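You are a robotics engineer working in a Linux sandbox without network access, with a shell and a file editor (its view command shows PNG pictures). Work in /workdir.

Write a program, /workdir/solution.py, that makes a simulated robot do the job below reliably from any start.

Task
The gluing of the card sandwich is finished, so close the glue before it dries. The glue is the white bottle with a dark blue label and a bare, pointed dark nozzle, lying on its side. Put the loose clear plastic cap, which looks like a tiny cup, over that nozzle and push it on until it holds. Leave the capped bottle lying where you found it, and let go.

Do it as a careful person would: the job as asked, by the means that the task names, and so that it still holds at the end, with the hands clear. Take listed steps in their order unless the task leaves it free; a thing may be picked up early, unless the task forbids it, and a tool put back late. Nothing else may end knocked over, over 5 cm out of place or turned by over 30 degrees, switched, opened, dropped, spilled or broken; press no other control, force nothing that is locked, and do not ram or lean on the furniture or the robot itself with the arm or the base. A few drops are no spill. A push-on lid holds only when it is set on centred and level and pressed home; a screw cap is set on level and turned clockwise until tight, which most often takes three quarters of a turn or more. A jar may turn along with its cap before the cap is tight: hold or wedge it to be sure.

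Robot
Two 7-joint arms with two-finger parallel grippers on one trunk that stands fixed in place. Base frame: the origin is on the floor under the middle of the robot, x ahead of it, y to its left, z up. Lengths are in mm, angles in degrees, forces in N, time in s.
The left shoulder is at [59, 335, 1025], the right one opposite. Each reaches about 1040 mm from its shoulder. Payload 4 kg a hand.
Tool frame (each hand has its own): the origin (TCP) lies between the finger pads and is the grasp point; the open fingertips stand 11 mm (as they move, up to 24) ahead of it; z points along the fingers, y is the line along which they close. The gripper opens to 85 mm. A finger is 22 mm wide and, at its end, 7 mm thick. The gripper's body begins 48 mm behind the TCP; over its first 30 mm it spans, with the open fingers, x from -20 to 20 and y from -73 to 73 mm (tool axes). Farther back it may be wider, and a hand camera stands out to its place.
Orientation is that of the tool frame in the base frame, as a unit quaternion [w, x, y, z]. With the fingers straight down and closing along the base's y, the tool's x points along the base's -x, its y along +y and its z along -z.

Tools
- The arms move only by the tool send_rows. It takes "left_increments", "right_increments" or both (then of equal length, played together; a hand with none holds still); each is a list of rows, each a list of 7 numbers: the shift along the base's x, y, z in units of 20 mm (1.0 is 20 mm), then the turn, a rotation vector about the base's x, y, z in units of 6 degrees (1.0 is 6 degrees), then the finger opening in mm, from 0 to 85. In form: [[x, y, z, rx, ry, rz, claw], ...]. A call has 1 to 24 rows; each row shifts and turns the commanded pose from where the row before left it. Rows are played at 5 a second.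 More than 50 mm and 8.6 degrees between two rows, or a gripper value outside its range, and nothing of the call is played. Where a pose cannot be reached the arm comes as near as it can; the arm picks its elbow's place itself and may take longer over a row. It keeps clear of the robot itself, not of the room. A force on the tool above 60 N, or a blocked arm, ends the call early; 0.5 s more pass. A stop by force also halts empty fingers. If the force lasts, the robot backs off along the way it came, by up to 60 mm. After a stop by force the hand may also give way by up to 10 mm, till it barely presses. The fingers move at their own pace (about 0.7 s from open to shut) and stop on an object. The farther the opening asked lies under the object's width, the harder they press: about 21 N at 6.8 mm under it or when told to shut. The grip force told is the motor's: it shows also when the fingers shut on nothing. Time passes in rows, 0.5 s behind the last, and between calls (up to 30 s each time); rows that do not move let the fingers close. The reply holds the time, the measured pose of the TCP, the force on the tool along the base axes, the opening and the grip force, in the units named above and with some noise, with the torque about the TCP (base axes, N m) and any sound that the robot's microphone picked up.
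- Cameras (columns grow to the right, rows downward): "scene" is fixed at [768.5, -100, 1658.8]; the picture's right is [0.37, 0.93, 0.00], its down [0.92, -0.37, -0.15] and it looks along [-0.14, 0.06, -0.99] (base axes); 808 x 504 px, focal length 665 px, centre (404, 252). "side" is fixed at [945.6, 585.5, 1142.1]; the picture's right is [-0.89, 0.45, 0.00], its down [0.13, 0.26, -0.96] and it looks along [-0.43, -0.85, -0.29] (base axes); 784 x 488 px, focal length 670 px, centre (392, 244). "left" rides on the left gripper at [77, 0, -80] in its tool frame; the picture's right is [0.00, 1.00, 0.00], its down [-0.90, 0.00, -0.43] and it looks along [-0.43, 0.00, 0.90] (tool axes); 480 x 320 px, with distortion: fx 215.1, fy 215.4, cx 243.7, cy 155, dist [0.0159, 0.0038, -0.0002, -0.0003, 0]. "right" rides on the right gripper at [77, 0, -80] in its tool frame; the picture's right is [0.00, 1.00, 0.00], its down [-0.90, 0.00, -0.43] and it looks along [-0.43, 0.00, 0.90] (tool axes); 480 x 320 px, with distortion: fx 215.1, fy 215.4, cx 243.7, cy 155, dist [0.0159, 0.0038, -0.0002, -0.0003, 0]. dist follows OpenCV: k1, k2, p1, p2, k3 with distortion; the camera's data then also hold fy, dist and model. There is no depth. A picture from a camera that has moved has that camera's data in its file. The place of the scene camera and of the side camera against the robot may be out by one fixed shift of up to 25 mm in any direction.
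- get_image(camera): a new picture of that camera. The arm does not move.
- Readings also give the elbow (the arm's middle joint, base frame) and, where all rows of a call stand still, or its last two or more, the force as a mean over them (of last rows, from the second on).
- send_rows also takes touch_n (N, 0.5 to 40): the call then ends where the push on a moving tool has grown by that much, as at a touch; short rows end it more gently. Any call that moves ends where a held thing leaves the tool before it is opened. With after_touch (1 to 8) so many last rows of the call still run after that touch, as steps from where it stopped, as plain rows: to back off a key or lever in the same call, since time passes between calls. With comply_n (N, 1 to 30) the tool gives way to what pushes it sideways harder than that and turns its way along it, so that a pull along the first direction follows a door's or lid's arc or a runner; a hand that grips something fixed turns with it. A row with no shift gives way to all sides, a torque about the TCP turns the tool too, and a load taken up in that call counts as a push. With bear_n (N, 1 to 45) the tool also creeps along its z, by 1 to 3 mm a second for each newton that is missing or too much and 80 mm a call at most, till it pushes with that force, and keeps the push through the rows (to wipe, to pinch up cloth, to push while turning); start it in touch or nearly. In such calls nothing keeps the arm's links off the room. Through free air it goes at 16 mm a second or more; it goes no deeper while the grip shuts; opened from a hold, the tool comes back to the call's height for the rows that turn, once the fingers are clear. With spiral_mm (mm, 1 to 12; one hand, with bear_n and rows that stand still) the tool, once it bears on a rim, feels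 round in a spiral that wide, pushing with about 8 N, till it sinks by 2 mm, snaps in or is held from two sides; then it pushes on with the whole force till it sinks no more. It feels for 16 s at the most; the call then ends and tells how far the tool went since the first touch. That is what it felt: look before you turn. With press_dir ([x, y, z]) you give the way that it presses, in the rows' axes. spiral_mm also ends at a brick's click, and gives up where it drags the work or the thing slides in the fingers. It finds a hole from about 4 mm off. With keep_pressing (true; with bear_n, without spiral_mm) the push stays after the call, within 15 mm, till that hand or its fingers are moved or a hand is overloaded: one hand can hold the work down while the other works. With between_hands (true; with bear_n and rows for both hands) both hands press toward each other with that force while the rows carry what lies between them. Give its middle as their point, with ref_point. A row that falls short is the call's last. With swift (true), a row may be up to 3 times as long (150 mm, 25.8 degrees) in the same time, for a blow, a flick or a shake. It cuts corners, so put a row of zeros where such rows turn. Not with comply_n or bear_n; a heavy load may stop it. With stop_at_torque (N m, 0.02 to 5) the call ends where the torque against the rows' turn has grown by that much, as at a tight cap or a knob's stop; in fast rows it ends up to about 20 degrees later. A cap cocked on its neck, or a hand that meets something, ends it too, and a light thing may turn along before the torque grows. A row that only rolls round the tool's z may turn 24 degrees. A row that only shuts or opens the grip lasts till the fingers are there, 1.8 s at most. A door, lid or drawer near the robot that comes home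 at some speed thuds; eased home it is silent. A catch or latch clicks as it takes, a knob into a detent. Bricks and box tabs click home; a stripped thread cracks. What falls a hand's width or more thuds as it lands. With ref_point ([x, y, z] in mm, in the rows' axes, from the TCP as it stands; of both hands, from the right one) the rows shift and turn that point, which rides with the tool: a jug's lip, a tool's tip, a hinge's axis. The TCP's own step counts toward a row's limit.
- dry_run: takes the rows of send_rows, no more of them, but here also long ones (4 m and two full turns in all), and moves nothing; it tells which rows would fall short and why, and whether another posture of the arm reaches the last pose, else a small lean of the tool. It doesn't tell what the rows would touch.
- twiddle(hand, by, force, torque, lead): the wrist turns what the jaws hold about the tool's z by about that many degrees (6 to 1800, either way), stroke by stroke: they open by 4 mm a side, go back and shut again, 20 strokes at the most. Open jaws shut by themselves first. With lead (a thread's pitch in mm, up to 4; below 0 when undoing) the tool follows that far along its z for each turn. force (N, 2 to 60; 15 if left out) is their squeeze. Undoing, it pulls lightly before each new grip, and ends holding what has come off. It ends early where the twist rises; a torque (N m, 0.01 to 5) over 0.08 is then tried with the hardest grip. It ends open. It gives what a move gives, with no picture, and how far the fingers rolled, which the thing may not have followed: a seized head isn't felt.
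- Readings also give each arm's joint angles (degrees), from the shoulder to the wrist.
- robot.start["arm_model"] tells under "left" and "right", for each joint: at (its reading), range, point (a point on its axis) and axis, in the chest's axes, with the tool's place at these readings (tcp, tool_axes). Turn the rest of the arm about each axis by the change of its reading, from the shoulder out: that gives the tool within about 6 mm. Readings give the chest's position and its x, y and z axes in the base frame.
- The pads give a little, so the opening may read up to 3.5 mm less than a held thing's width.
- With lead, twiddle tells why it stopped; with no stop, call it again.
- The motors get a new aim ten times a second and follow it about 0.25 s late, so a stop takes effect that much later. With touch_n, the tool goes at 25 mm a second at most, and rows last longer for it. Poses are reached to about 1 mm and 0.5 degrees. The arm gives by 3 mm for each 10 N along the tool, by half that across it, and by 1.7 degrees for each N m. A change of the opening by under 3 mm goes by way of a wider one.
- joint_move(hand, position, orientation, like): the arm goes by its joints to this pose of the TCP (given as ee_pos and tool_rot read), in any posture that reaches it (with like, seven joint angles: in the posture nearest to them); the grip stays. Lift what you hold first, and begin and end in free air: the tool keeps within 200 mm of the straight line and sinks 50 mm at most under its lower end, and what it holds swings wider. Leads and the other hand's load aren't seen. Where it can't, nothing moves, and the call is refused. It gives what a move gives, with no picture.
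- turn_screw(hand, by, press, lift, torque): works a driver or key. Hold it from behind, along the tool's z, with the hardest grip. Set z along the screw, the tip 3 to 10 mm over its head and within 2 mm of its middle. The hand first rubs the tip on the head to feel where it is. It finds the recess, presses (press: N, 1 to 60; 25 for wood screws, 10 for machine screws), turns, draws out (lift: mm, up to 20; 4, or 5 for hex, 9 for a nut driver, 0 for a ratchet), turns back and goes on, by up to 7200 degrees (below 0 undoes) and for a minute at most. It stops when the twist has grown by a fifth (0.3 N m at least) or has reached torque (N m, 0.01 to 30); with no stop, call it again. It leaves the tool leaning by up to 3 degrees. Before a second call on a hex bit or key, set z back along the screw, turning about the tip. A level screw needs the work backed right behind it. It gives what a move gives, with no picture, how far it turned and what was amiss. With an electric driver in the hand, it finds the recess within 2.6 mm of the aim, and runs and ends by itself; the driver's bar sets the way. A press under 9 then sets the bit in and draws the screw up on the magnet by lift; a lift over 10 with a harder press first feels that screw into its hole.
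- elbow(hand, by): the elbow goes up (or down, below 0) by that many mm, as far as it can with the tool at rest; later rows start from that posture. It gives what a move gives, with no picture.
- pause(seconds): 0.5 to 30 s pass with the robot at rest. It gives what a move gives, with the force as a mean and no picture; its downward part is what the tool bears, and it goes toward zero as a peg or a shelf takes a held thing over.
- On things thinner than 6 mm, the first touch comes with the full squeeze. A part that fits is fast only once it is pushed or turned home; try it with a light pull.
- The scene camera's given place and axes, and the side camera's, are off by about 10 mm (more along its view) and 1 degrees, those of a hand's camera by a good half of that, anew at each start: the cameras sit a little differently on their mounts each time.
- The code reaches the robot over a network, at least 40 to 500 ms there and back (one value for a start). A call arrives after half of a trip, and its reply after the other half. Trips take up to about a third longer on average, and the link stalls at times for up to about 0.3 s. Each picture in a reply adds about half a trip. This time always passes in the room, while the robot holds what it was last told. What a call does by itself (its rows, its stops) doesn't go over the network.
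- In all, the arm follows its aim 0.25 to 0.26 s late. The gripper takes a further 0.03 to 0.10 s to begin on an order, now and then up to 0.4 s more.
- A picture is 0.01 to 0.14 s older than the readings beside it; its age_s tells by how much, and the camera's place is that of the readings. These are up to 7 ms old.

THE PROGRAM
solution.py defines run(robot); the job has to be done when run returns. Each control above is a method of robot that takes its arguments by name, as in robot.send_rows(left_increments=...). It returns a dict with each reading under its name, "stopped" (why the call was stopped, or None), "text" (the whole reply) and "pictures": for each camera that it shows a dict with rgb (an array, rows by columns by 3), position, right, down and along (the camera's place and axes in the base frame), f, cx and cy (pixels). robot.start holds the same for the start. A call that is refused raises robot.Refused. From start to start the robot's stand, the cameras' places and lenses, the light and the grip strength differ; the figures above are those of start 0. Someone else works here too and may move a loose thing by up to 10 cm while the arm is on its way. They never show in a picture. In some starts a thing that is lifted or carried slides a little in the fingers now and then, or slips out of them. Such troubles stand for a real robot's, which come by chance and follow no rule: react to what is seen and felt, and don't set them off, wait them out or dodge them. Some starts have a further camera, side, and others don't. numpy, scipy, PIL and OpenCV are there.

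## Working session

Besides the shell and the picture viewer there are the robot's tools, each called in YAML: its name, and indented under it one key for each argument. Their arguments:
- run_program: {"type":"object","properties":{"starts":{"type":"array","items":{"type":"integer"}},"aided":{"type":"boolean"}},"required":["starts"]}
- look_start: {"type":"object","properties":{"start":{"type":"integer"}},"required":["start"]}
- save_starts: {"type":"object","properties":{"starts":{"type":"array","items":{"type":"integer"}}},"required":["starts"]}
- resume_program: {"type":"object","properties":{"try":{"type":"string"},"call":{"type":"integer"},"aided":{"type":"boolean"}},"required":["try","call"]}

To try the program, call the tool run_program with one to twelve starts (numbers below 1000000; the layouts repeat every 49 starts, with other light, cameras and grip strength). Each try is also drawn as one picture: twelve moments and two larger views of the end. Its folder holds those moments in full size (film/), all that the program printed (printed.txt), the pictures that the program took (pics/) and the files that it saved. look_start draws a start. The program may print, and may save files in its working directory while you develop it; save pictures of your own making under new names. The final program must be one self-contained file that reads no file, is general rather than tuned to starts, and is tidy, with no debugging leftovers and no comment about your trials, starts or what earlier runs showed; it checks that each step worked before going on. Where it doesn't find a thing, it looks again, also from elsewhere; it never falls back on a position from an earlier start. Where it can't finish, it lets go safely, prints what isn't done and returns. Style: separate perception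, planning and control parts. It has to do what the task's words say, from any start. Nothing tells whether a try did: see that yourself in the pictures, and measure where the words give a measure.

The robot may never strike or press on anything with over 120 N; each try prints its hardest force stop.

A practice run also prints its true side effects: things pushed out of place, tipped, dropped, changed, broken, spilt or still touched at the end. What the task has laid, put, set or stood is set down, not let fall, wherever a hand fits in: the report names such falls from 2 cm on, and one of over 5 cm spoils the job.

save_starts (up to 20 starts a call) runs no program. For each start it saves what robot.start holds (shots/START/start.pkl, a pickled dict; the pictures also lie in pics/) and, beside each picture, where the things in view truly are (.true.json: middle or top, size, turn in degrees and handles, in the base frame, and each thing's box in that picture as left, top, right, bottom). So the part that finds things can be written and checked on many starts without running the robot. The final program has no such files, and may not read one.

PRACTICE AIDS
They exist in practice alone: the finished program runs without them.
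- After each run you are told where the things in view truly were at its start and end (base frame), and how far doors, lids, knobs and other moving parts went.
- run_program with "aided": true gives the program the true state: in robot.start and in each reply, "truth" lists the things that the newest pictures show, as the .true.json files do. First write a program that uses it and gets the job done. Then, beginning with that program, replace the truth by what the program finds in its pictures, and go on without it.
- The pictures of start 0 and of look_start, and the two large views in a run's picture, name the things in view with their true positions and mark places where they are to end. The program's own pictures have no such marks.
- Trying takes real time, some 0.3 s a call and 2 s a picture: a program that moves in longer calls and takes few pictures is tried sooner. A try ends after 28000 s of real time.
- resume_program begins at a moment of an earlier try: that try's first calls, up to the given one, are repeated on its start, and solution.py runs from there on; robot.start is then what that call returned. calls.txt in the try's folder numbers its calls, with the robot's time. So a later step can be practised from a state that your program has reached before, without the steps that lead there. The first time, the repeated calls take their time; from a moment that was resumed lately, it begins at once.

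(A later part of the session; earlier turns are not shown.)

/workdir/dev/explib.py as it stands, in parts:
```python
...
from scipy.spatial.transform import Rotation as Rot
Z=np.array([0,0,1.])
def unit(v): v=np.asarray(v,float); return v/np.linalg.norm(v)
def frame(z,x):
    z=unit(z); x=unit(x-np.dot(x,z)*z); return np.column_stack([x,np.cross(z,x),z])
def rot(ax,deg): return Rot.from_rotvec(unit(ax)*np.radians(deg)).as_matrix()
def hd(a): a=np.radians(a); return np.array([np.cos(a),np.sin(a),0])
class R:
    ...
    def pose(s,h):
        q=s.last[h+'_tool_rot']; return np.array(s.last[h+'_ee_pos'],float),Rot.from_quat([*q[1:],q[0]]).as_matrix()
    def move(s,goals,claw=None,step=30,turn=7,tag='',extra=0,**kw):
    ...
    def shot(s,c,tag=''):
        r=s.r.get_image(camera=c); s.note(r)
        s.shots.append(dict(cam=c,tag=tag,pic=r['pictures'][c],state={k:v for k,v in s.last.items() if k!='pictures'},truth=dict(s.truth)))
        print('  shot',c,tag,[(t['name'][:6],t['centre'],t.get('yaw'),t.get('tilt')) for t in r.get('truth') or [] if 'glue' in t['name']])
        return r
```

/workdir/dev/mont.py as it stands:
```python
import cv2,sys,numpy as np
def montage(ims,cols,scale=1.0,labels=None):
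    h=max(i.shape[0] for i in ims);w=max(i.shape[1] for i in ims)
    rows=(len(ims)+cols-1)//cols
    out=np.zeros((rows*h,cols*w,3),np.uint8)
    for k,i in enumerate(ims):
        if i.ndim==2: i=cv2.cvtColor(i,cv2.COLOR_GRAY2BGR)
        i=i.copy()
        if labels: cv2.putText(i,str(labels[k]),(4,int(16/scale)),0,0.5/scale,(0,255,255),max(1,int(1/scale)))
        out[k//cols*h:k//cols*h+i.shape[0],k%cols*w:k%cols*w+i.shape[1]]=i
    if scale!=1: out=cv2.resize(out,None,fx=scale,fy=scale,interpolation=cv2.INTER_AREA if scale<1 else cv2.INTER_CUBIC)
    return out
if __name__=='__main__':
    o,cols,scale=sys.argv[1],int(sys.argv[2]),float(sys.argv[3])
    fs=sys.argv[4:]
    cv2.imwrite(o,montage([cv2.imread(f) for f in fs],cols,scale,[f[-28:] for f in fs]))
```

View /workdir/v/a.jpg

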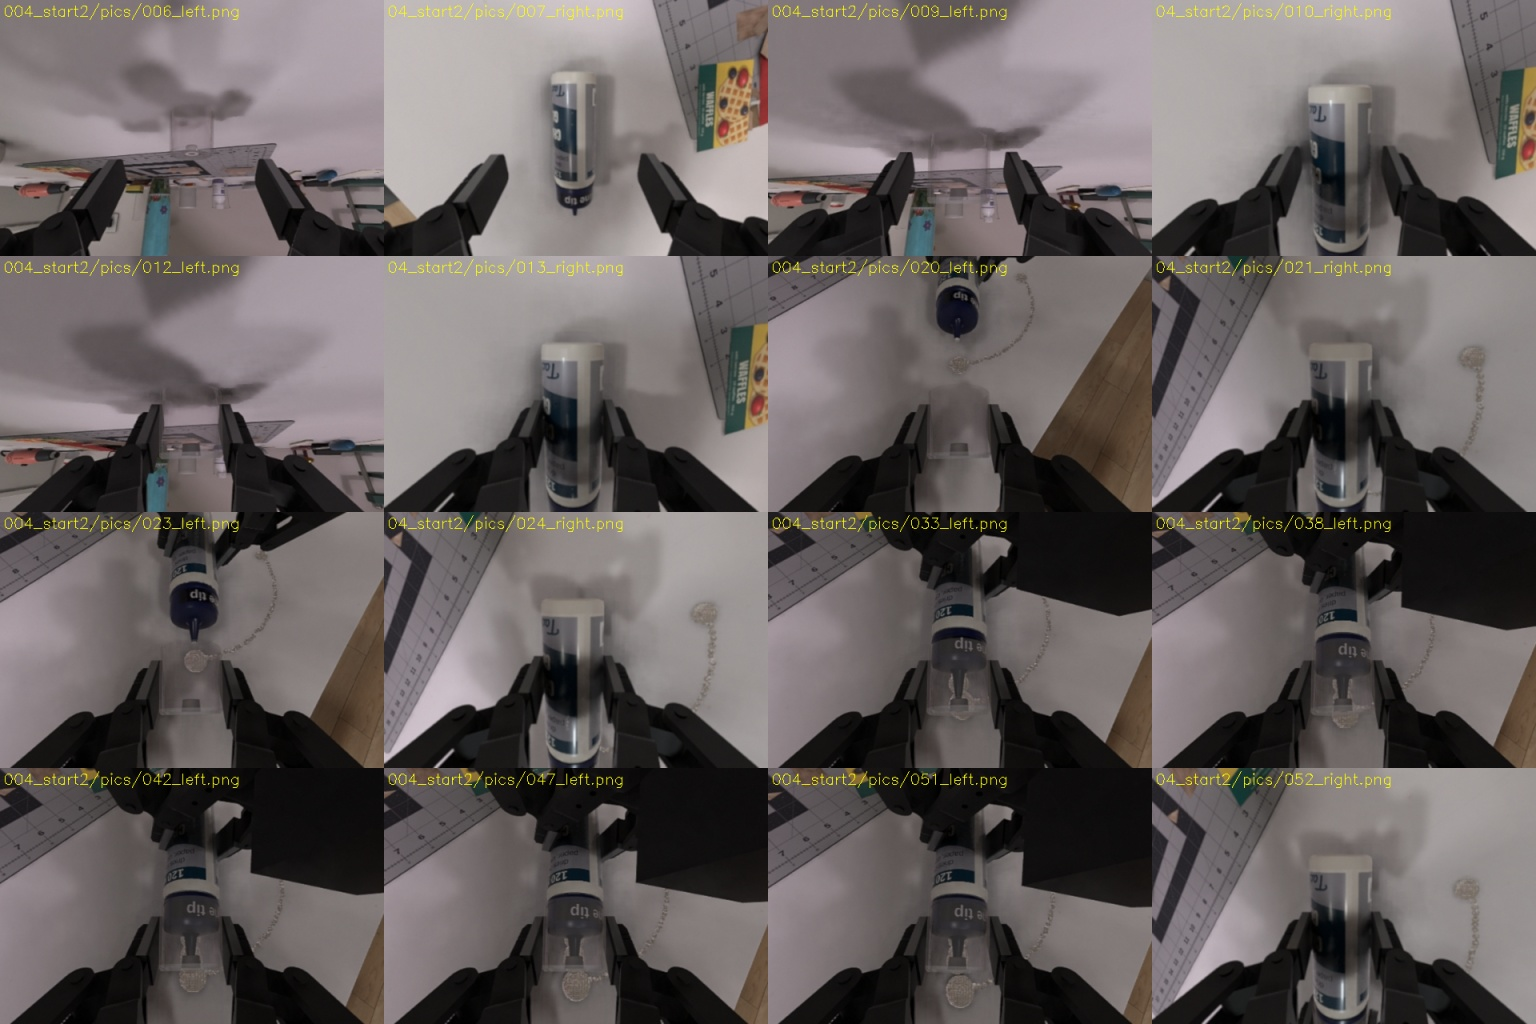

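View /workdir/runs/004_start2/film.png

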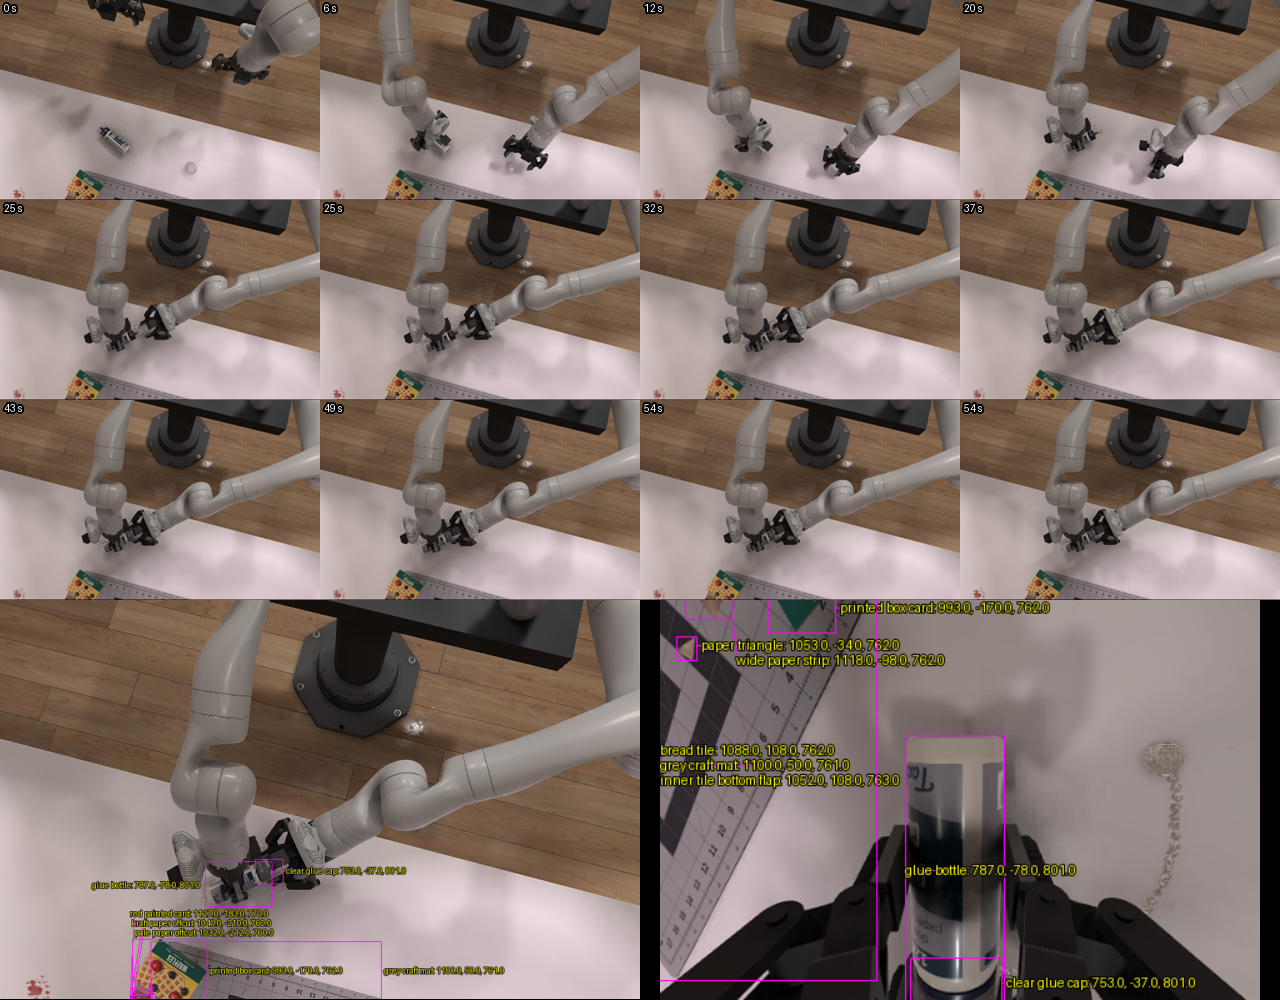

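```bash
cd /workdir; cat > dev/exp2.py <<'E'
def run(robot):
    r=R(robot)
    try:
        b=np.array(r.truth['glue bottle']['centre']); b[2]=779.5
        back={-113:20,-163:52,-213:-5}[int(b[1])]
        n=hd(245); side=np.cross(Z,n)
        Rr=rot(n,15)@frame(-Z-np.tan(np.radians(15))*n,-n)
        if Rr[:,2]@side<0: Rr=rot(n,-30)@Rr
        gb=b-back*n
        pr=gb-15*Rr[:,2]
        tip=b+70*n
        u=hd(-35);t=np.radians(45)
        Rl=frame(-Z*np.cos(t)+np.sin(t)*u,-u)
        pl=tip-130*u+50*Z
        r.move({'right':(pr-80*Rr[:,2],Rr)},tag='look',extra=2)
        r.move({'right':(pr,Rr)},claw={'right':56},step=10,tag='down',extra=2)
        r.move({'left':(pl,Rl)},tag='look',extra=2)
        r.shot('left')
        for w in [44,38,37,36,35,34,33,32]:
            r.move({'right':(pr,Rr)},claw={'right':w},tag=f'close{w}',extra=4)
            x=robot.pause(seconds=8); print('    ',x['right_grip_force'],x['right_grip_width'])
            x=r.shot('left')
        print([t for t in x['truth'] if 'glue' in t['name']])
    finally:
        pickle.dump(r.shots,open('shots.pkl','wb'))
E
cat dev/explib.py dev/exp2.py > solution.py
```

```text
(no output)
```

run_program:
  starts: [2,4]
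  aided: true

```text
start 2: the program ran to its end; ended at 94 s after 28 calls; force stops 0; side effects: glue bottle is still touched; picture: runs/005_start2/film.png
truly, at the start (base frame, mm): glue bottle middle [791.0, -113.0, 779.0], turned 155.0 degrees; clear glue cap middle [820.0, 200.0, 779.0], turned -90.0 degrees
truly, at the end (base frame, mm): glue bottle middle [791.0, -113.0, 780.0], turned 155.0 degrees; printed box card middle [993.0, -170.0, 762.0], turned -108.0 degrees; pale paper offcut middle [1032.0, -212.0, 760.0], its own corners [[1032.0, -193.0, 760.0], [1023.0, -224.0, 760.0], [1033.0, -229.0, 760.0], [1039.0, -202.0, 760.0]], 100% lying open; kraft paper offcut middle [1040.0, -210.0, 760.0], its own corners [[1034.0, -192.0, 760.0], [1029.0, -225.0, 760.0], [1048.0, -229.0, 760.0], [1051.0, -194.0, 760.0]], 100% lying open; clear glue cap middle [820.0, 200.0, 779.0], turned -90.0 degrees; dyed paper strip middle [1109.0, -80.0, 763.0], its own corners [[1056.0, -96.0, 762.0], [1062.0, -108.0, 763.0], [1161.0, -65.0, 764.0], [1157.0, -50.0, 763.0]], 100% lying open; wide paper strip middle [1118.0, -98.0, 762.0], its own corners [[1036.0, -69.0, 762.0], [1031.0, -100.0, 762.0], [1203.0, -126.0, 762.0], [1202.0, -96.0, 762.0]], 100% lying open; inner tile bottom flap middle [1052.0, 108.0, 763.0], turned to 12.1 degrees (shut 180.0, open 0.0); grey craft mat middle [1100.0, 50.0, 761.0], turned -90.0 degrees; red painted card middle [1127.0, -183.0, 770.0], turned -4.0 degrees; dyed paper strip middle [1146.0, -80.0, 762.0], its own corners [[1167.0, -39.0, 762.0], [1111.0, -111.0, 762.0], [1126.0, -122.0, 762.0], [1180.0, -48.0, 762.0]], 100% lying open; bread tile middle [1088.0, 108.0, 762.0], turned -91.0 degrees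; dyed paper sheet middle [1144.0, -227.0, 770.0], its own corners [[1088.0, -215.0, 765.0], [1105.0, -266.0, 765.0], [1200.0, -238.0, 776.0], [1181.0, -189.0, 775.0]], 100% lying open; fineliner cap middle [1176.0, -135.0, 766.0], turned -49.0 degrees; inner tile top flap middle [1124.0, 108.0, 765.0], turned to 34.1 degrees (shut 180.0, open 0.0); grey chipboard middle [1210.0, -103.0, 762.0], turned -22.0 degrees
truly, parts that move: inner tile bottom flap turns from 180 (shut) to 0 (open) degrees: 12.1 at the start, 12.1 to 12.1 on the way, 12.1 at the end; inner tile left flap turns from 180 (shut) to 0 (open) degrees: 16.1 at the start, 16.1 to 16.1 on the way, 16.1 at the end; inner tile top flap turns from 180 (shut) to 0 (open) degrees: 34.1 at the start, 34.1 to 34.1 on the way, 34.1 at the end
48.3] None
look left t 11.2 err [-0.2  0.8 -1.2] 0.2 F [0.5, 0.4, -0.5] w 85.2 0.2 q [10.3, 60.9, -46.9, 90.7, 115.3, 31.9, 89.7] None
  shot left  [('glue b', [791.0, -113.0, 779.0], 155.0, 90), ('clear ', [820.0, 200.0, 779.0], -90.0, 0)]
close44 right t 12.9 err [-0.6 -0.5  0.4] 0.5 F [0.9, 0.0, -0.1] w 44.3 0.0 q [15.1, 63.1, -4.5, 52.2, 3.2, 43.8, 49.1] None
     0.0 44.3
  shot left  [('glue b', [791.0, -113.0, 779.0], 155.0, 90), ('clear ', [820.0, 200.0, 779.0], -90.0, 0)]
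close38 right t 23.1 err [ 0.4  0.5 -0.2] 0.1 F [2.1, -1.4, 1.3] w 38.7 1.2 q [15.4, 63.2, -4.2, 51.9, 3.2, 43.8, 48.4] None
     1.4 38.7
  shot left  [('glue b', [791.0, -112.0, 779.0], 155.0, 90), ('clear ', [820.0, 200.0, 779.0], -90.0, 0)]
close37 right t 33.4 err [-0.4 -0.5 -0.2] 0.1 F [-0.5, -0.2, -0.4] w 38.7 6.9 q [15.3, 63.1, -4.3, 52.3, 3.1, 43.7, 48.5] None
     6.0 38.7
  shot left  [('glue b', [790.0, -114.0, 779.0], 155.0, 90), ('clear ', [820.0, 200.0, 779.0], -90.0, 0)]
close36 right t 43.9 err [-0.3 -0.5 -0.2] 0.1 F [0.6, 0.3, -0.2] w 38.7 8.6 q [15.3, 63.1, -4.2, 52.3, 3.1, 43.7, 48.5] None
     7.9 38.7
  shot left  [('glue b', [790.0, -114.0, 779.0], 155.0, 90), ('clear ', [820.0, 200.0, 779.0], -90.0, 0)]
close35 right t 54.2 err [ 0.3  0.5 -0.3] 0.1 F [0.4, 0.4, -0.4] w 38.7 11.9 q [15.4, 63.2, -4.2, 51.9, 3.2, 43.9, 48.4] None
     12.5 38.7
  shot left  [('glue b', [791.0, -112.0, 779.0], 155.0, 90), ('clear ', [820.0, 200.0, 779.0], -90.0, 0)]
close34 right t 64.5 err [ 0.6 -0.5  0.4] 0.1 F [-0.4, -0.2, 0.3] w 38.7 12.8 q [15.3, 63.2, -4.3, 51.9, 3.1, 44.0, 48.5] None
     13.0 38.7
  shot left  [('glue b', [791.0, -113.0, 780.0], 155.0, 90), ('clear ', [820.0, 200.0, 779.0], -90.0, 0)]
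close33 right t 74.7 err [-0.2  0.2  0. ] 0.4 F [0.4, 0.9, 0.6] w 38.7 21.5 q [15.3, 63.4, -4.3, 51.3, 3.1, 44.8, 48.5] None
     20.9 38.7
  shot left  [('glue b', [791.0, -113.0, 780.0], 155.0, 90), ('clear ', [820.0, 200.0, 779.0], -90.0, 0)]
close32 right t 85.0 err [-0.4  0.1 -0.2] 0.2 F [0.1, 1.0, -0.4] w 38.7 21.6 q [15.3, 63.1, -4.2, 52.2, 3.2, 43.8, 48.4] None
     21.6 38.7
  shot left  [('glue b', [791.0, -113.0, 780.0], 155.0, 90), ('clear ', [820.0, 200.0, 779.0], -90.0, 0)]
[{'name': 'glue bottle', 'centre': [791.0, -113.0, 780.0], 'size': [39.0, 39.0, 139.0], 'yaw': 155.0, 'tilt': 90, 'foot_top_z': [760.0, 799.0]}, {'name': 'clear glue cap', 'centre': [820.0, 200.0, 779.0], 'size': [42.0, 41.0, 39.0], 'yaw': -90.0, 'tilt': 0, 'foot_top_z': [760.0, 799.0]}]

start 4: the program ran to its end; ended at 94 s after 28 calls; force stops 0; side effects: glue bottle is still touched; picture: runs/005_start4/film.png
truly, at the start (base frame, mm): glue bottle middle [741.0, -163.0, 779.0], turned 155.0 degrees; clear glue cap middle [770.0, 150.0, 779.0], turned -90.0 degrees
truly, at the end (base frame, mm): glue bottle middle [740.0, -164.0, 779.0], turned 155.0 degrees; printed box card middle [943.0, -220.0, 762.0], turned -108.0 degrees; paper triangle middle [1003.0, -84.0, 762.0], its own corners [[995.0, -80.0, 762.0], [999.0, -97.0, 762.0], [999.0, -97.0, 762.0], [1014.0, -75.0, 762.0]], 100% lying open; clear glue cap middle [770.0, 150.0, 779.0], turned -90.0 degrees; pale paper offcut middle [982.0, -262.0, 760.0], its own corners [[982.0, -243.0, 760.0], [973.0, -274.0, 760.0], [983.0, -279.0, 760.0], [989.0, -252.0, 760.0]], 100% lying open; wide paper strip middle [1068.0, -148.0, 762.0], its own corners [[986.0, -119.0, 762.0], [981.0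, -150.0, 762.0], [1153.0, -176.0, 762.0], [1152.0, -146.0, 762.0]], 100% lying open; grey craft mat middle [1050.0, 0.0, 761.0], turned -90.0 degrees; bread tile middle [1038.0, 58.0, 762.0], turned -91.0 degrees; red painted card middle [1077.0, -233.0, 770.0], turned -4.0 degrees; inner tile top flap middle [1074.0, 58.0, 765.0], turned to 34.1 degrees (shut 180.0, open 0.0); dyed paper sheet middle [1094.0, -277.0, 770.0], its own corners [[1038.0, -265.0, 765.0], [1055.0, -316.0, 765.0], [1150.0, -288.0, 776.0], [1131.0, -239.0, 775.0]], 100% lying open; tall drinking tumbler middle [1163.0, -67.0, 862.0], turned -70.0 degrees
truly, parts that move: inner tile bottom flap turns from 180 (shut) to 0 (open) degrees: 12.1 at the start, 12.1 to 12.1 on the way, 12.1 at the end; inner tile right flap turns from 180 (shut) to 0 (open) degrees: 28.1 at the start, 28.1 to 28.1 on the way, 28.1 at the end; inner tile top flap turns from 180 (shut) to 0 (open) degrees: 34.1 at the start, 34.1 to 34.1 on the way, 34.1 at the end
8] None
look left t 11.5 err [-1.3 -0.6  1.2] 0.2 F [0.5, -0.5, 0.9] w 84.9 0.1 q [63.1, 52.5, 31.5, 94.2, 56.3, -14.6, 101.7] None
  shot left  [('glue b', [741.0, -163.0, 779.0], 155.0, 90), ('clear ', [770.0, 150.0, 779.0], -90.0, 0)]
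close44 right t 13.2 err [-0.3  0.1  0. ] 0.4 F [1.0, -0.4, -0.2] w 44.3 0.0 q [4.7, 60.1, -25.3, 65.0, 30.9, 39.1, 31.8] None
     0.0 44.3
  shot left  [('glue b', [741.0, -163.0, 779.0], 155.0, 90), ('clear ', [770.0, 150.0, 779.0], -90.0, 0)]
close38 right t 23.5 err [-0.4 -0.3  0.5] 0.1 F [-0.5, 0.6, -0.5] w 38.9 2.3 q [4.8, 60.1, -25.2, 64.8, 31.1, 39.6, 32.1] None
     1.8 38.9
  shot left  [('glue b', [740.0, -164.0, 779.0], 155.0, 90), ('clear ', [770.0, 150.0, 779.0], -90.0, 0)]
close37 right t 33.8 err [ 0.9  0.1 -0.3] 0.1 F [0.1, 0.1, 2.1] w 39.3 6.2 q [4.9, 60.3, -25.2, 64.5, 31.1, 39.6, 32.1] None
     6.2 39.3
  shot left  [('glue b', [741.0, -164.0, 779.0], 155.0, 90), ('clear ', [770.0, 150.0, 779.0], -90.0, 0)]
close36 right t 44.1 err [0.3 0.2 0. ] 0.2 F [0.9, -0.3, 1.8] w 39.3 12.9 q [4.9, 60.1, -25.1, 64.9, 31.2, 39.3, 31.9] None
     12.3 39.3
  shot left  [('glue b', [740.0, -164.0, 779.0], 155.0, 90), ('clear ', [770.0, 150.0, 779.0], -90.0, 0)]
close35 right t 54.5 err [-0.2  0.2  0. ] 0.3 F [-0.3, -0.9, 0.4] w 39.3 19.2 q [4.7, 60.3, -25.5, 64.5, 30.8, 39.9, 32.4] None
     19.4 39.3
  shot left  [('glue b', [740.0, -164.0, 780.0], 155.0, 90), ('clear ', [770.0, 150.0, 779.0], -90.0, 0)]
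close34 right t 64.8 err [-0.   0.3  0.1] 0.5 F [0.3, -0.2, -0.7] w 39.3 18.6 q [4.9, 60.3, -25.2, 64.5, 30.8, 39.9, 31.8] None
     19.3 39.3
  shot left  [('glue b', [739.0, -164.0, 780.0], 154.0, 90), ('clear ', [770.0, 150.0, 779.0], -90.0, 0)]
close33 right t 75.1 err [0.1 0.4 0. ] 0.3 F [1.5, 0.6, 2.0] w 39.3 25.8 q [5.0, 60.0, -25.1, 65.1, 31.2, 39.0, 31.8] None
     25.9 38.9
  shot left  [('glue b', [740.0, -164.0, 779.0], 155.0, 90), ('clear ', [770.0, 150.0, 779.0], -90.0, 0)]
close32 right t 85.4 err [-0.4  0.   0. ] 0.3 F [0.3, 1.4, 3.4] w 38.9 32.5 q [4.9, 60.0, -25.1, 65.3, 31.2, 38.9, 31.9] None
     32.7 38.9
  shot left  [('glue b', [740.0, -164.0, 779.0], 155.0, 90), ('clear ', [770.0, 150.0, 779.0], -90.0, 0)]
[{'name': 'glue bottle', 'centre': [740.0, -164.0, 779.0], 'size': [39.0, 39.0, 139.0], 'yaw': 155.0, 'tilt': 90, 'foot_top_z': [760.0, 799.0]}, {'name': 'clear glue cap', 'centre': [770.0, 150.0, 779.0], 'size': [42.0, 41.0, 39.0], 'yaw': -90.0, 'tilt': 0, 'foot_top_z': [760.0, 799.0]}]
```

```bash
cd /workdir; python3 - <<'E'
import pickle,cv2,sys
sys.path.insert(0,'dev')
from mont import montage
ims=[];lab=[]
for s in (2,4):
    for x in pickle.load(open(f'runs/005_start{s}/shots.pkl','rb'))[1:]:
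        im=x['pic']['rgb'][...,::-1]
        ims.append(cv2.resize(im[80:160,200:320],None,fx=2.5,fy=2.5,interpolation=cv2.INTER_CUBIC));lab.append(f"{s} {x['state']['right_grip_force']}")
cv2.imwrite('v/a.jpg',montage(ims,4,1,lab))
E
```

```text
(no output)
```

View /workdir/v/a.jpg

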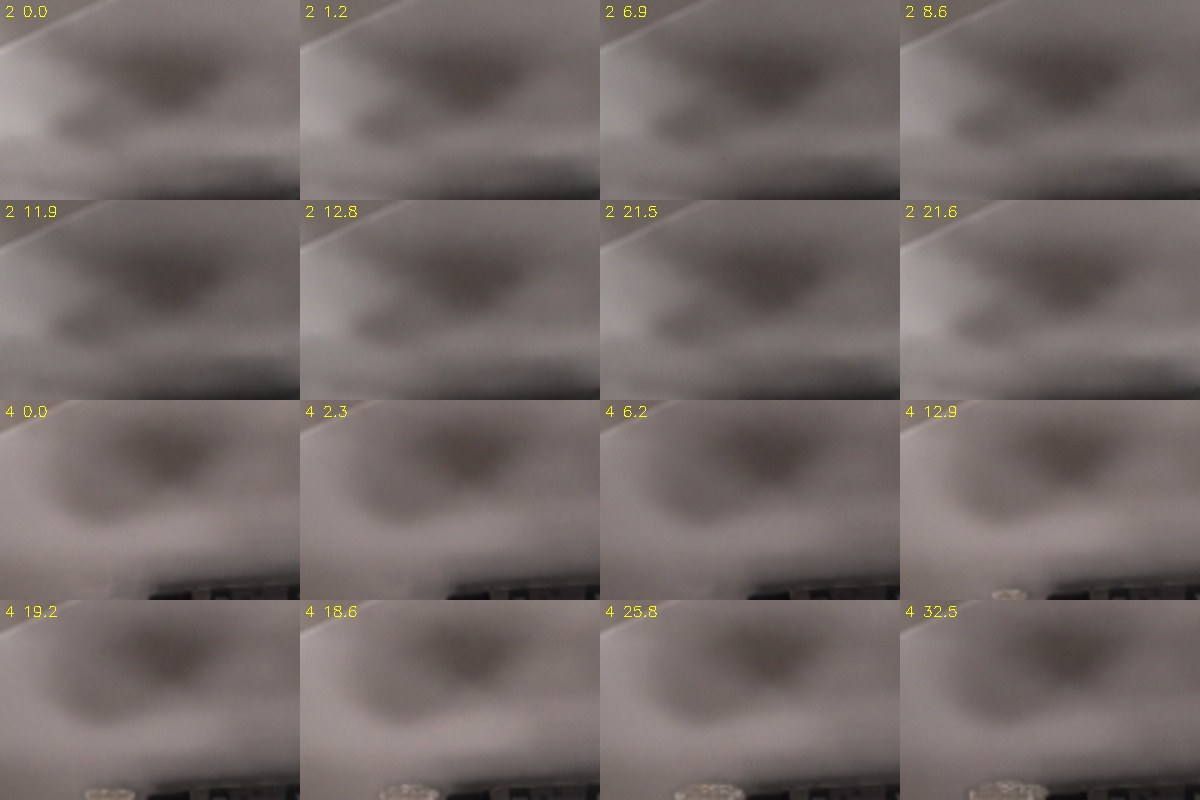

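```bash
cd /workdir; python3 - <<'E'
import pickle,cv2,sys
sys.path.insert(0,'dev')
from mont import montage
ims=[];lab=[]
for s in (2,4):
    for x in pickle.load(open(f'runs/005_start{s}/shots.pkl','rb'))[1:]:
        im=x['pic']['rgb'][...,::-1]
        ims.append(cv2.resize(im[145:195,210:280],None,fx=3,fy=3,interpolation=cv2.INTER_CUBIC));lab.append(f"{s} {x['state']['right_grip_force']}")
cv2.imwrite('v/a.jpg',montage(ims,4,1,lab))
E
```

```text
(no output)
```

View /workdir/v/a.jpg

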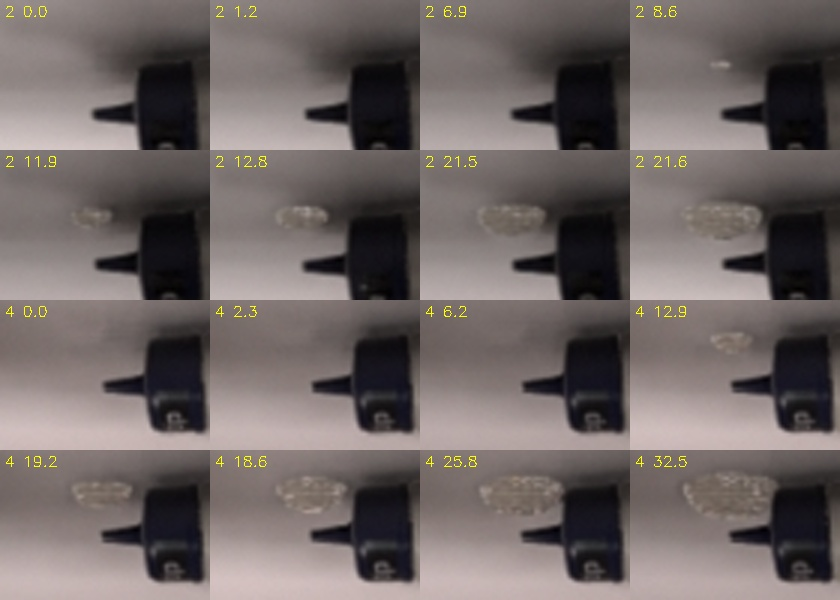

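```bash
cd /workdir; python3 - <<'E'
s=open('dev/explib.py').read()
s=s.replace("Z=np.array([0,0,1.])","Z=np.array([0,0,1.])\nimport builtins\nLOG=open('log.txt','w')\ndef print(*a): builtins.print(*a,file=LOG,flush=True)")
open('dev/explib.py','w').write(s)
E
cat > dev/exp3.py <<'E'
def run(robot):
    r=R(robot)
    home={h:r.pose(h) for h in('left','right')}
    try:
        b=np.array(r.truth['glue bottle']['centre']); c=b+[29,313,0]
        def P(tgt,head,tilt,roll,dist):
            u=hd(head);t=np.radians(tilt)
            Rm=frame(-Z*np.cos(t)+np.sin(t)*u,-u)@rot(Z,roll)
            return tgt-dist*Rm[:,2],Rm
        for k,(hl,hr,tilt,roll,dist) in enumerate([(-10,10,30,0,260),(-10,10,25,0,150),(-25,25,35,45,180),(-10,10,30,90,200),(0,0,45,135,190),(-10,10,50,180,260),(-10,10,55,180,160),(-10,10,45,180,90),(-10,10,45,180,50),(-15,10,30,90,90),(-15,10,25,0,60)]):
            r.move({'left':P(c,hl,tilt,-roll,dist),'right':P(b,hr,tilt,roll,dist)},tag='look',extra=3)
            r.shot('left'); r.shot('right')
        g={'left':P(c+[-60,0,60],-10,35,-90,40),'right':P(b+[-30,-100,60],10,35,90,40)}
        r.move(g)
        g={'left':P(c+[-10,80,30],-10,35,-179,20),'right':P(b+[10,-150,30],10,35,179,20)}
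        r.move(g)
        for w in (85,60,40,20,0):
            r.move(g,claw={'left':w,'right':w},extra=4,tag=f'w{w}')
            r.shot('left',f'w{w}'); r.shot('right',f'w{w}')
        r.move({'left':P(c+[-60,0,60],-10,35,-90,140),'right':P(b+[-30,-100,60],10,35,90,140)},claw={'left':85,'right':40})
        r.move(home)
        pr=np.array([520,-200,1000.])
        r.move({'right':(pr,home['right'][1])})
        r.move({'left':(np.array([520,60,1000.]),frame(hd(-90)-0.0*Z,-hd(0)))})
        r.move({'left':(np.array([520,0,1090.]),frame(hd(-90)-0.0*Z,-hd(0)))})
        for a in (0,-45,-90,-135,-180):
            r.move({'right':(pr,rot(Z,a)@home['right'][1])},extra=2,tag='hand')
            r.shot('left','hand')
        r.move({'right':(pr,rot(Z,-90)@home['right'][1])})
        r.move(home)
    finally:
        pickle.dump(r.shots,open('shots.pkl','wb'))
E
cat dev/explib.py dev/exp3.py > solution.py
```

```text
(no output)
```

run_program:
  starts: [0,2]
  aided: true

```text
start 0: the program ran to its end; ended at 96 s after 67 calls; force stops 0; side effects: none; picture: runs/006_start0/film.png
truly, at the start (base frame, mm): glue bottle middle [791.0, -213.0, 779.0], turned 155.0 degrees; clear glue cap middle [820.0, 100.0, 779.0], turned -90.0 degrees
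truly, at the end (base frame, mm): glue bottle middle [791.0, -213.0, 779.0], turned 155.0 degrees; clear glue cap middle [820.0, 100.0, 779.0], turned -90.0 degrees
truly, parts that move: inner tile bottom flap turns from 180 (shut) to 0 (open) degrees: 12.1 at the start, 12.1 to 12.1 on the way, 12.1 at the end; inner tile left flap turns from 180 (shut) to 0 (open) degrees: 16.1 at the start, 16.1 to 16.1 on the way, 16.1 at the end; outer tile bottom flap turns from 180 (shut) to 0 (open) degrees: 10.1 at the start, 10.1 to 10.1 on the way, 10.1 at the end; inner tile right flap turns from 180 (shut) to 0 (open) degrees: 28.1 at the start, 28.1 to 28.1 on the way, 28.1 at the end; outer tile right flap turns from 180 (shut) to 0 (open) degrees: 14.1 at the start, 14.1 to 14.1 on the way, 14.1 at the end; inner tile top flap turns from 180 (shut) to 0 (open) degrees: 34.1 at the start, 34.1 to 34.1 on the way, 34.1 at the end; outer tile left flap turns from 180 (shut) to 0 (open) degrees: 9.1 at the start, 9.1 to 9.1 on the way, 9.1 at the end; outer tile top flap turns from 180 (shut) to 0 (open) degrees: 30.1 at the start, 30.1 to 30.1 on the way, 30.1 at the end

start 2: the program ran to its end; ended at 77 s after 67 calls; force stops 0; side effects: none; picture: runs/006_start2/film.png
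truly, at the start (base frame, mm): glue bottle middle [791.0, -113.0, 779.0], turned 155.0 degrees; clear glue cap middle [820.0, 200.0, 779.0], turned -90.0 degrees
truly, at the end (base frame, mm): glue bottle middle [791.0, -113.0, 779.0], turned 155.0 degrees; clear glue cap middle [820.0, 200.0, 779.0], turned -90.0 degrees
truly, parts that move: inner tile bottom flap turns from 180 (shut) to 0 (open) degrees: 12.1 at the start, 12.1 to 12.1 on the way, 12.1 at the end; inner tile left flap turns from 180 (shut) to 0 (open) degrees: 16.1 at the start, 16.1 to 16.1 on the way, 16.1 at the end; outer tile bottom flap turns from 180 (shut) to 0 (open) degrees: 10.1 at the start, 10.1 to 10.1 on the way, 10.1 at the end; inner tile right flap turns from 180 (shut) to 0 (open) degrees: 28.1 at the start, 28.1 to 28.1 on the way, 28.1 at the end; outer tile right flap turns from 180 (shut) to 0 (open) degrees: 14.1 at the start, 14.1 to 14.1 on the way, 14.1 at the end; inner tile top flap turns from 180 (shut) to 0 (open) degrees: 34.1 at the start, 34.1 to 34.1 on the way, 34.1 at the end; outer tile left flap turns from 180 (shut) to 0 (open) degrees: 9.1 at the start, 9.1 to 9.1 on the way, 9.1 at the end
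```

```bash
cd /workdir; grep -v shot runs/006_start0/log.txt | awk '{print}' | sed 's/F \[[^]]*\]//' | cut -c1-170 | sed -n '1,22p;36,52p'; python3 - <<'E'
import pickle,cv2,sys
sys.path.insert(0,'dev')
from mont import montage
S=pickle.load(open(f'runs/006_start0/shots.pkl','rb'))
idx=[2,3,6,7,10,11,12,13,14,15,16,17,18,19,22,26,30,31,32,34]
cv2.imwrite('v/a.jpg',montage([S[i]['pic']['rgb'][...,::-1] for i in idx],4,0.7,[f"{i} {S[i]['cam']} {S[i]['tag']}" for i in idx]))
E
```

```text
look left t 2.7 err [0.8 0.7 0.4] 0.3  w 85.4 0.1 q [-8.0, 42.0, -54.3, 77.9, 55.6, 54.3, 133.9] None
look right t 2.7 err [ 0.  -0.2  0.1] 0.3  w 85.2 0.0 q [-22.0, 32.4, -48.4, 90.2, 41.2, 42.0, 149.4] None
look left t 5.8 err [-0.4 -0.6 -0.6] 0.4  w 85.4 0.1 q [-2.1, 56.8, -51.6, 63.3, 58.3, 57.0, 140.2] None
look right t 5.8 err [0.4 0.1 0.2] 0.2  w 85.2 0.1 q [-13.2, 47.2, -42.3, 77.9, 45.8, 44.5, 150.1] None
look left t 9.2 err [-1.  -0.4 -0.8] 0.2  w 85.4 0.1 q [-14.1, 47.4, -48.2, 85.8, 56.2, 31.2, 105.3] None
look right t 9.2 err [ 0.2 -0.4  0.3] 0.2  w 85.2 0.1 q [-26.9, 41.1, -43.4, 94.3, 35.5, 22.8, 130.4] None
look left t 13.3 err [ 0.6 -0.3  0.7] 0.4  w 85.4 0.1 q [2.9, 42.1, -31.5, 76.4, 41.3, 42.0, 52.2] None
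look right t 13.3 err [-1.3  0.9 -0.4] 0.2  w 85.2 0.1 q [-3.2, 32.6, -18.2, 90.2, 19.3, 29.5, 76.1] None
look left t 17.2 err [0.7 0.9 0.9] 0.2  w 85.4 0.1 q [49.2, 39.2, 30.7, 100.9, 39.5, 4.8, -24.9] None
look right t 17.2 err [ 0.8 -0.6 -0.4] 0.3  w 85.2 0.0 q [34.8, 31.8, 24.9, 114.8, -1.4, -7.8, 27.8] None
look left t 20.7 err [-1.   0.  -0.1] 0.3  w 85.4 0.1 q [52.8, 29.3, 38.1, 119.9, 21.5, -13.9, -39.7] None
look right t 20.7 err [0.  0.8 0.8] 0.3  w 85.2 0.1 q [4.3, 20.7, -4.3, 129.2, 1.1, -19.4, 1.1] None
look left t 23.8 err [ 0.8  0.3 -0.8] 0.2  w 85.4 0.1 q [49.1, 48.2, 38.9, 113.8, 15.1, -29.8, -41.9] None
look right t 23.8 err [0.6 0.1 0.1] 0.3  w 85.2 0.1 q [4.8, 39.6, -4.5, 124.0, -0.7, -38.4, 4.1] None
look left t 26.7 err [-0.3 -0.6  0.4] 0.1  w 85.4 0.1 q [31.5, 49.1, 17.9, 92.7, 30.4, -5.6, -46.5] None
look right t 26.7 err [-0.2 -0.2  0.5] 0.4  w 85.2 0.0 q [6.3, 43.9, -3.1, 104.1, -2.0, -13.1, 4.2] None
look left t 29.4 err [-0.8 -0.1  0.4] 0.1  w 85.4 0.0 q [29.4, 54.3, 16.2, 86.7, 30.3, -4.9, -46.3] None
look right t 29.4 err [-0.1  0.2 -1.7] 0.4  w 85.2 0.1 q [6.6, 49.6, -2.9, 98.8, -1.7, -13.7, 4.4] None
look left t 34.5 err [-0.6 -0.5 -0.1] 0.4  w 85.4 0.0 q [-1.7, 58.5, -42.6, 69.2, 59.1, 41.3, 50.9] None
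look right t 34.5 err [-1.3  0.7  0.3] 0.3  w 85.2 0.1 q [-5.2, 47.7, -24.9, 83.7, 41.3, 25.9, 59.4] None
look left t 39.4 err [0.6 1.2 0.1] 0.5  w 85.4 0.2 q [-2.7, 68.7, -56.4, 56.9, 66.7, 54.8, 145.7] None
look right t 39.4 err [0.9 0.3 0.5] 0.2  w 85.2 0.1 q [-12.4, 59.5, -45.9, 72.5, 59.0, 43.7, 143.8] None
w0 right t 60.1 err [0.4 0.5 0.3] 0.4  w 0.1 15.3 q [-15.4, 52.2, -15.3, 81.3, 3.0, 13.7, 17.7] None
 left t 64.6 err [-0.4 -0.2 -0.4] 0.3  w 84.9 0.0 q [-3.9, 39.5, -43.8, 90.9, 64.3, 38.3, 29.6] None
 right t 64.6 err [-0.  -0.7 -0.6] 0.4  w 39.9 0.0 q [-28.0, 33.3, -36.9, 98.5, 36.0, 21.6, 71.9] None
 left t 68.0 err [0.7 0.4 1.1] 0.4  w 84.9 0.1 q [-18.5, 46.5, -75.7, 82.0, 45.2, 85.4, 124.0] None
 right t 68.0 err [ 0.3 -0.1 -0.7] 0.3  w 39.9 0.0 q [-31.6, 35.7, -70.3, 91.0, 34.3, 78.0, 137.4] None
 right t 69.4 err [ 0.3  0.2 -1.1] 0.3  w 39.9 0.0 q [-19.3, 40.3, -65.6, 81.0, 36.5, 82.1, 134.0] None
 left t 72.8 err [-0.4 -0.4 -0.3] 0.1  w 84.9 0.2 q [-43.0, 106.8, -102.7, 102.0, 35.0, 37.7, 154.2] None
 left t 74.4 err [-0.1 -0.4  0.8] 0.2  w 84.9 0.0 q [-35.1, 94.4, -105.5, 101.4, 32.8, 29.2, 145.0] None
hand right t 75.8 err [-0.3 -0.6  0.6] 0.4  w 39.9 0.1 q [-20.1, 39.9, -66.1, 81.4, 36.2, 81.5, 134.2] None
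hand right t 78.8 err [-0.5  0.2  0.3] 0.2  w 39.9 0.2 q [-15.4, 34.8, -54.0, 81.5, 28.2, 77.7, 95.4] None
hand right t 81.8 err [0.7 0.6 0.5] 0.1  w 39.9 0.2 q [-10.2, 31.6, -43.2, 81.2, 21.6, 75.8, 56.1] None
hand right t 84.9 err [-0.4 -0.1 -0.6] 0.1  w 39.9 0.0 q [-4.1, 28.5, -31.4, 82.0, 14.9, 73.6, 16.5] None
hand right t 88.0 err [-0.2 -0.1  0.1] 0.4  w 39.9 0.0 q [1.6, 26.9, -21.6, 82.2, 9.8, 72.8, -24.2] None
 right t 91.8 err [-0.1  0.6  0.2] 0.4  w 39.9 0.1 q [-10.5, 31.1, -43.4, 82.0, 21.7, 74.9, 56.0] None
 left t 95.4 err [0.3 0.1 0.3] 0.4  w 84.9 0.0 q [-18.6, 46.1, -74.9, 82.0, 44.2, 84.6, 124.7] None
 right t 95.4 err [ 0.8 -0.7  0.7] 0.3  w 39.9 0.1 q [-31.8, 35.2, -70.0, 91.0, 33.8, 77.6, 137.7] None
```

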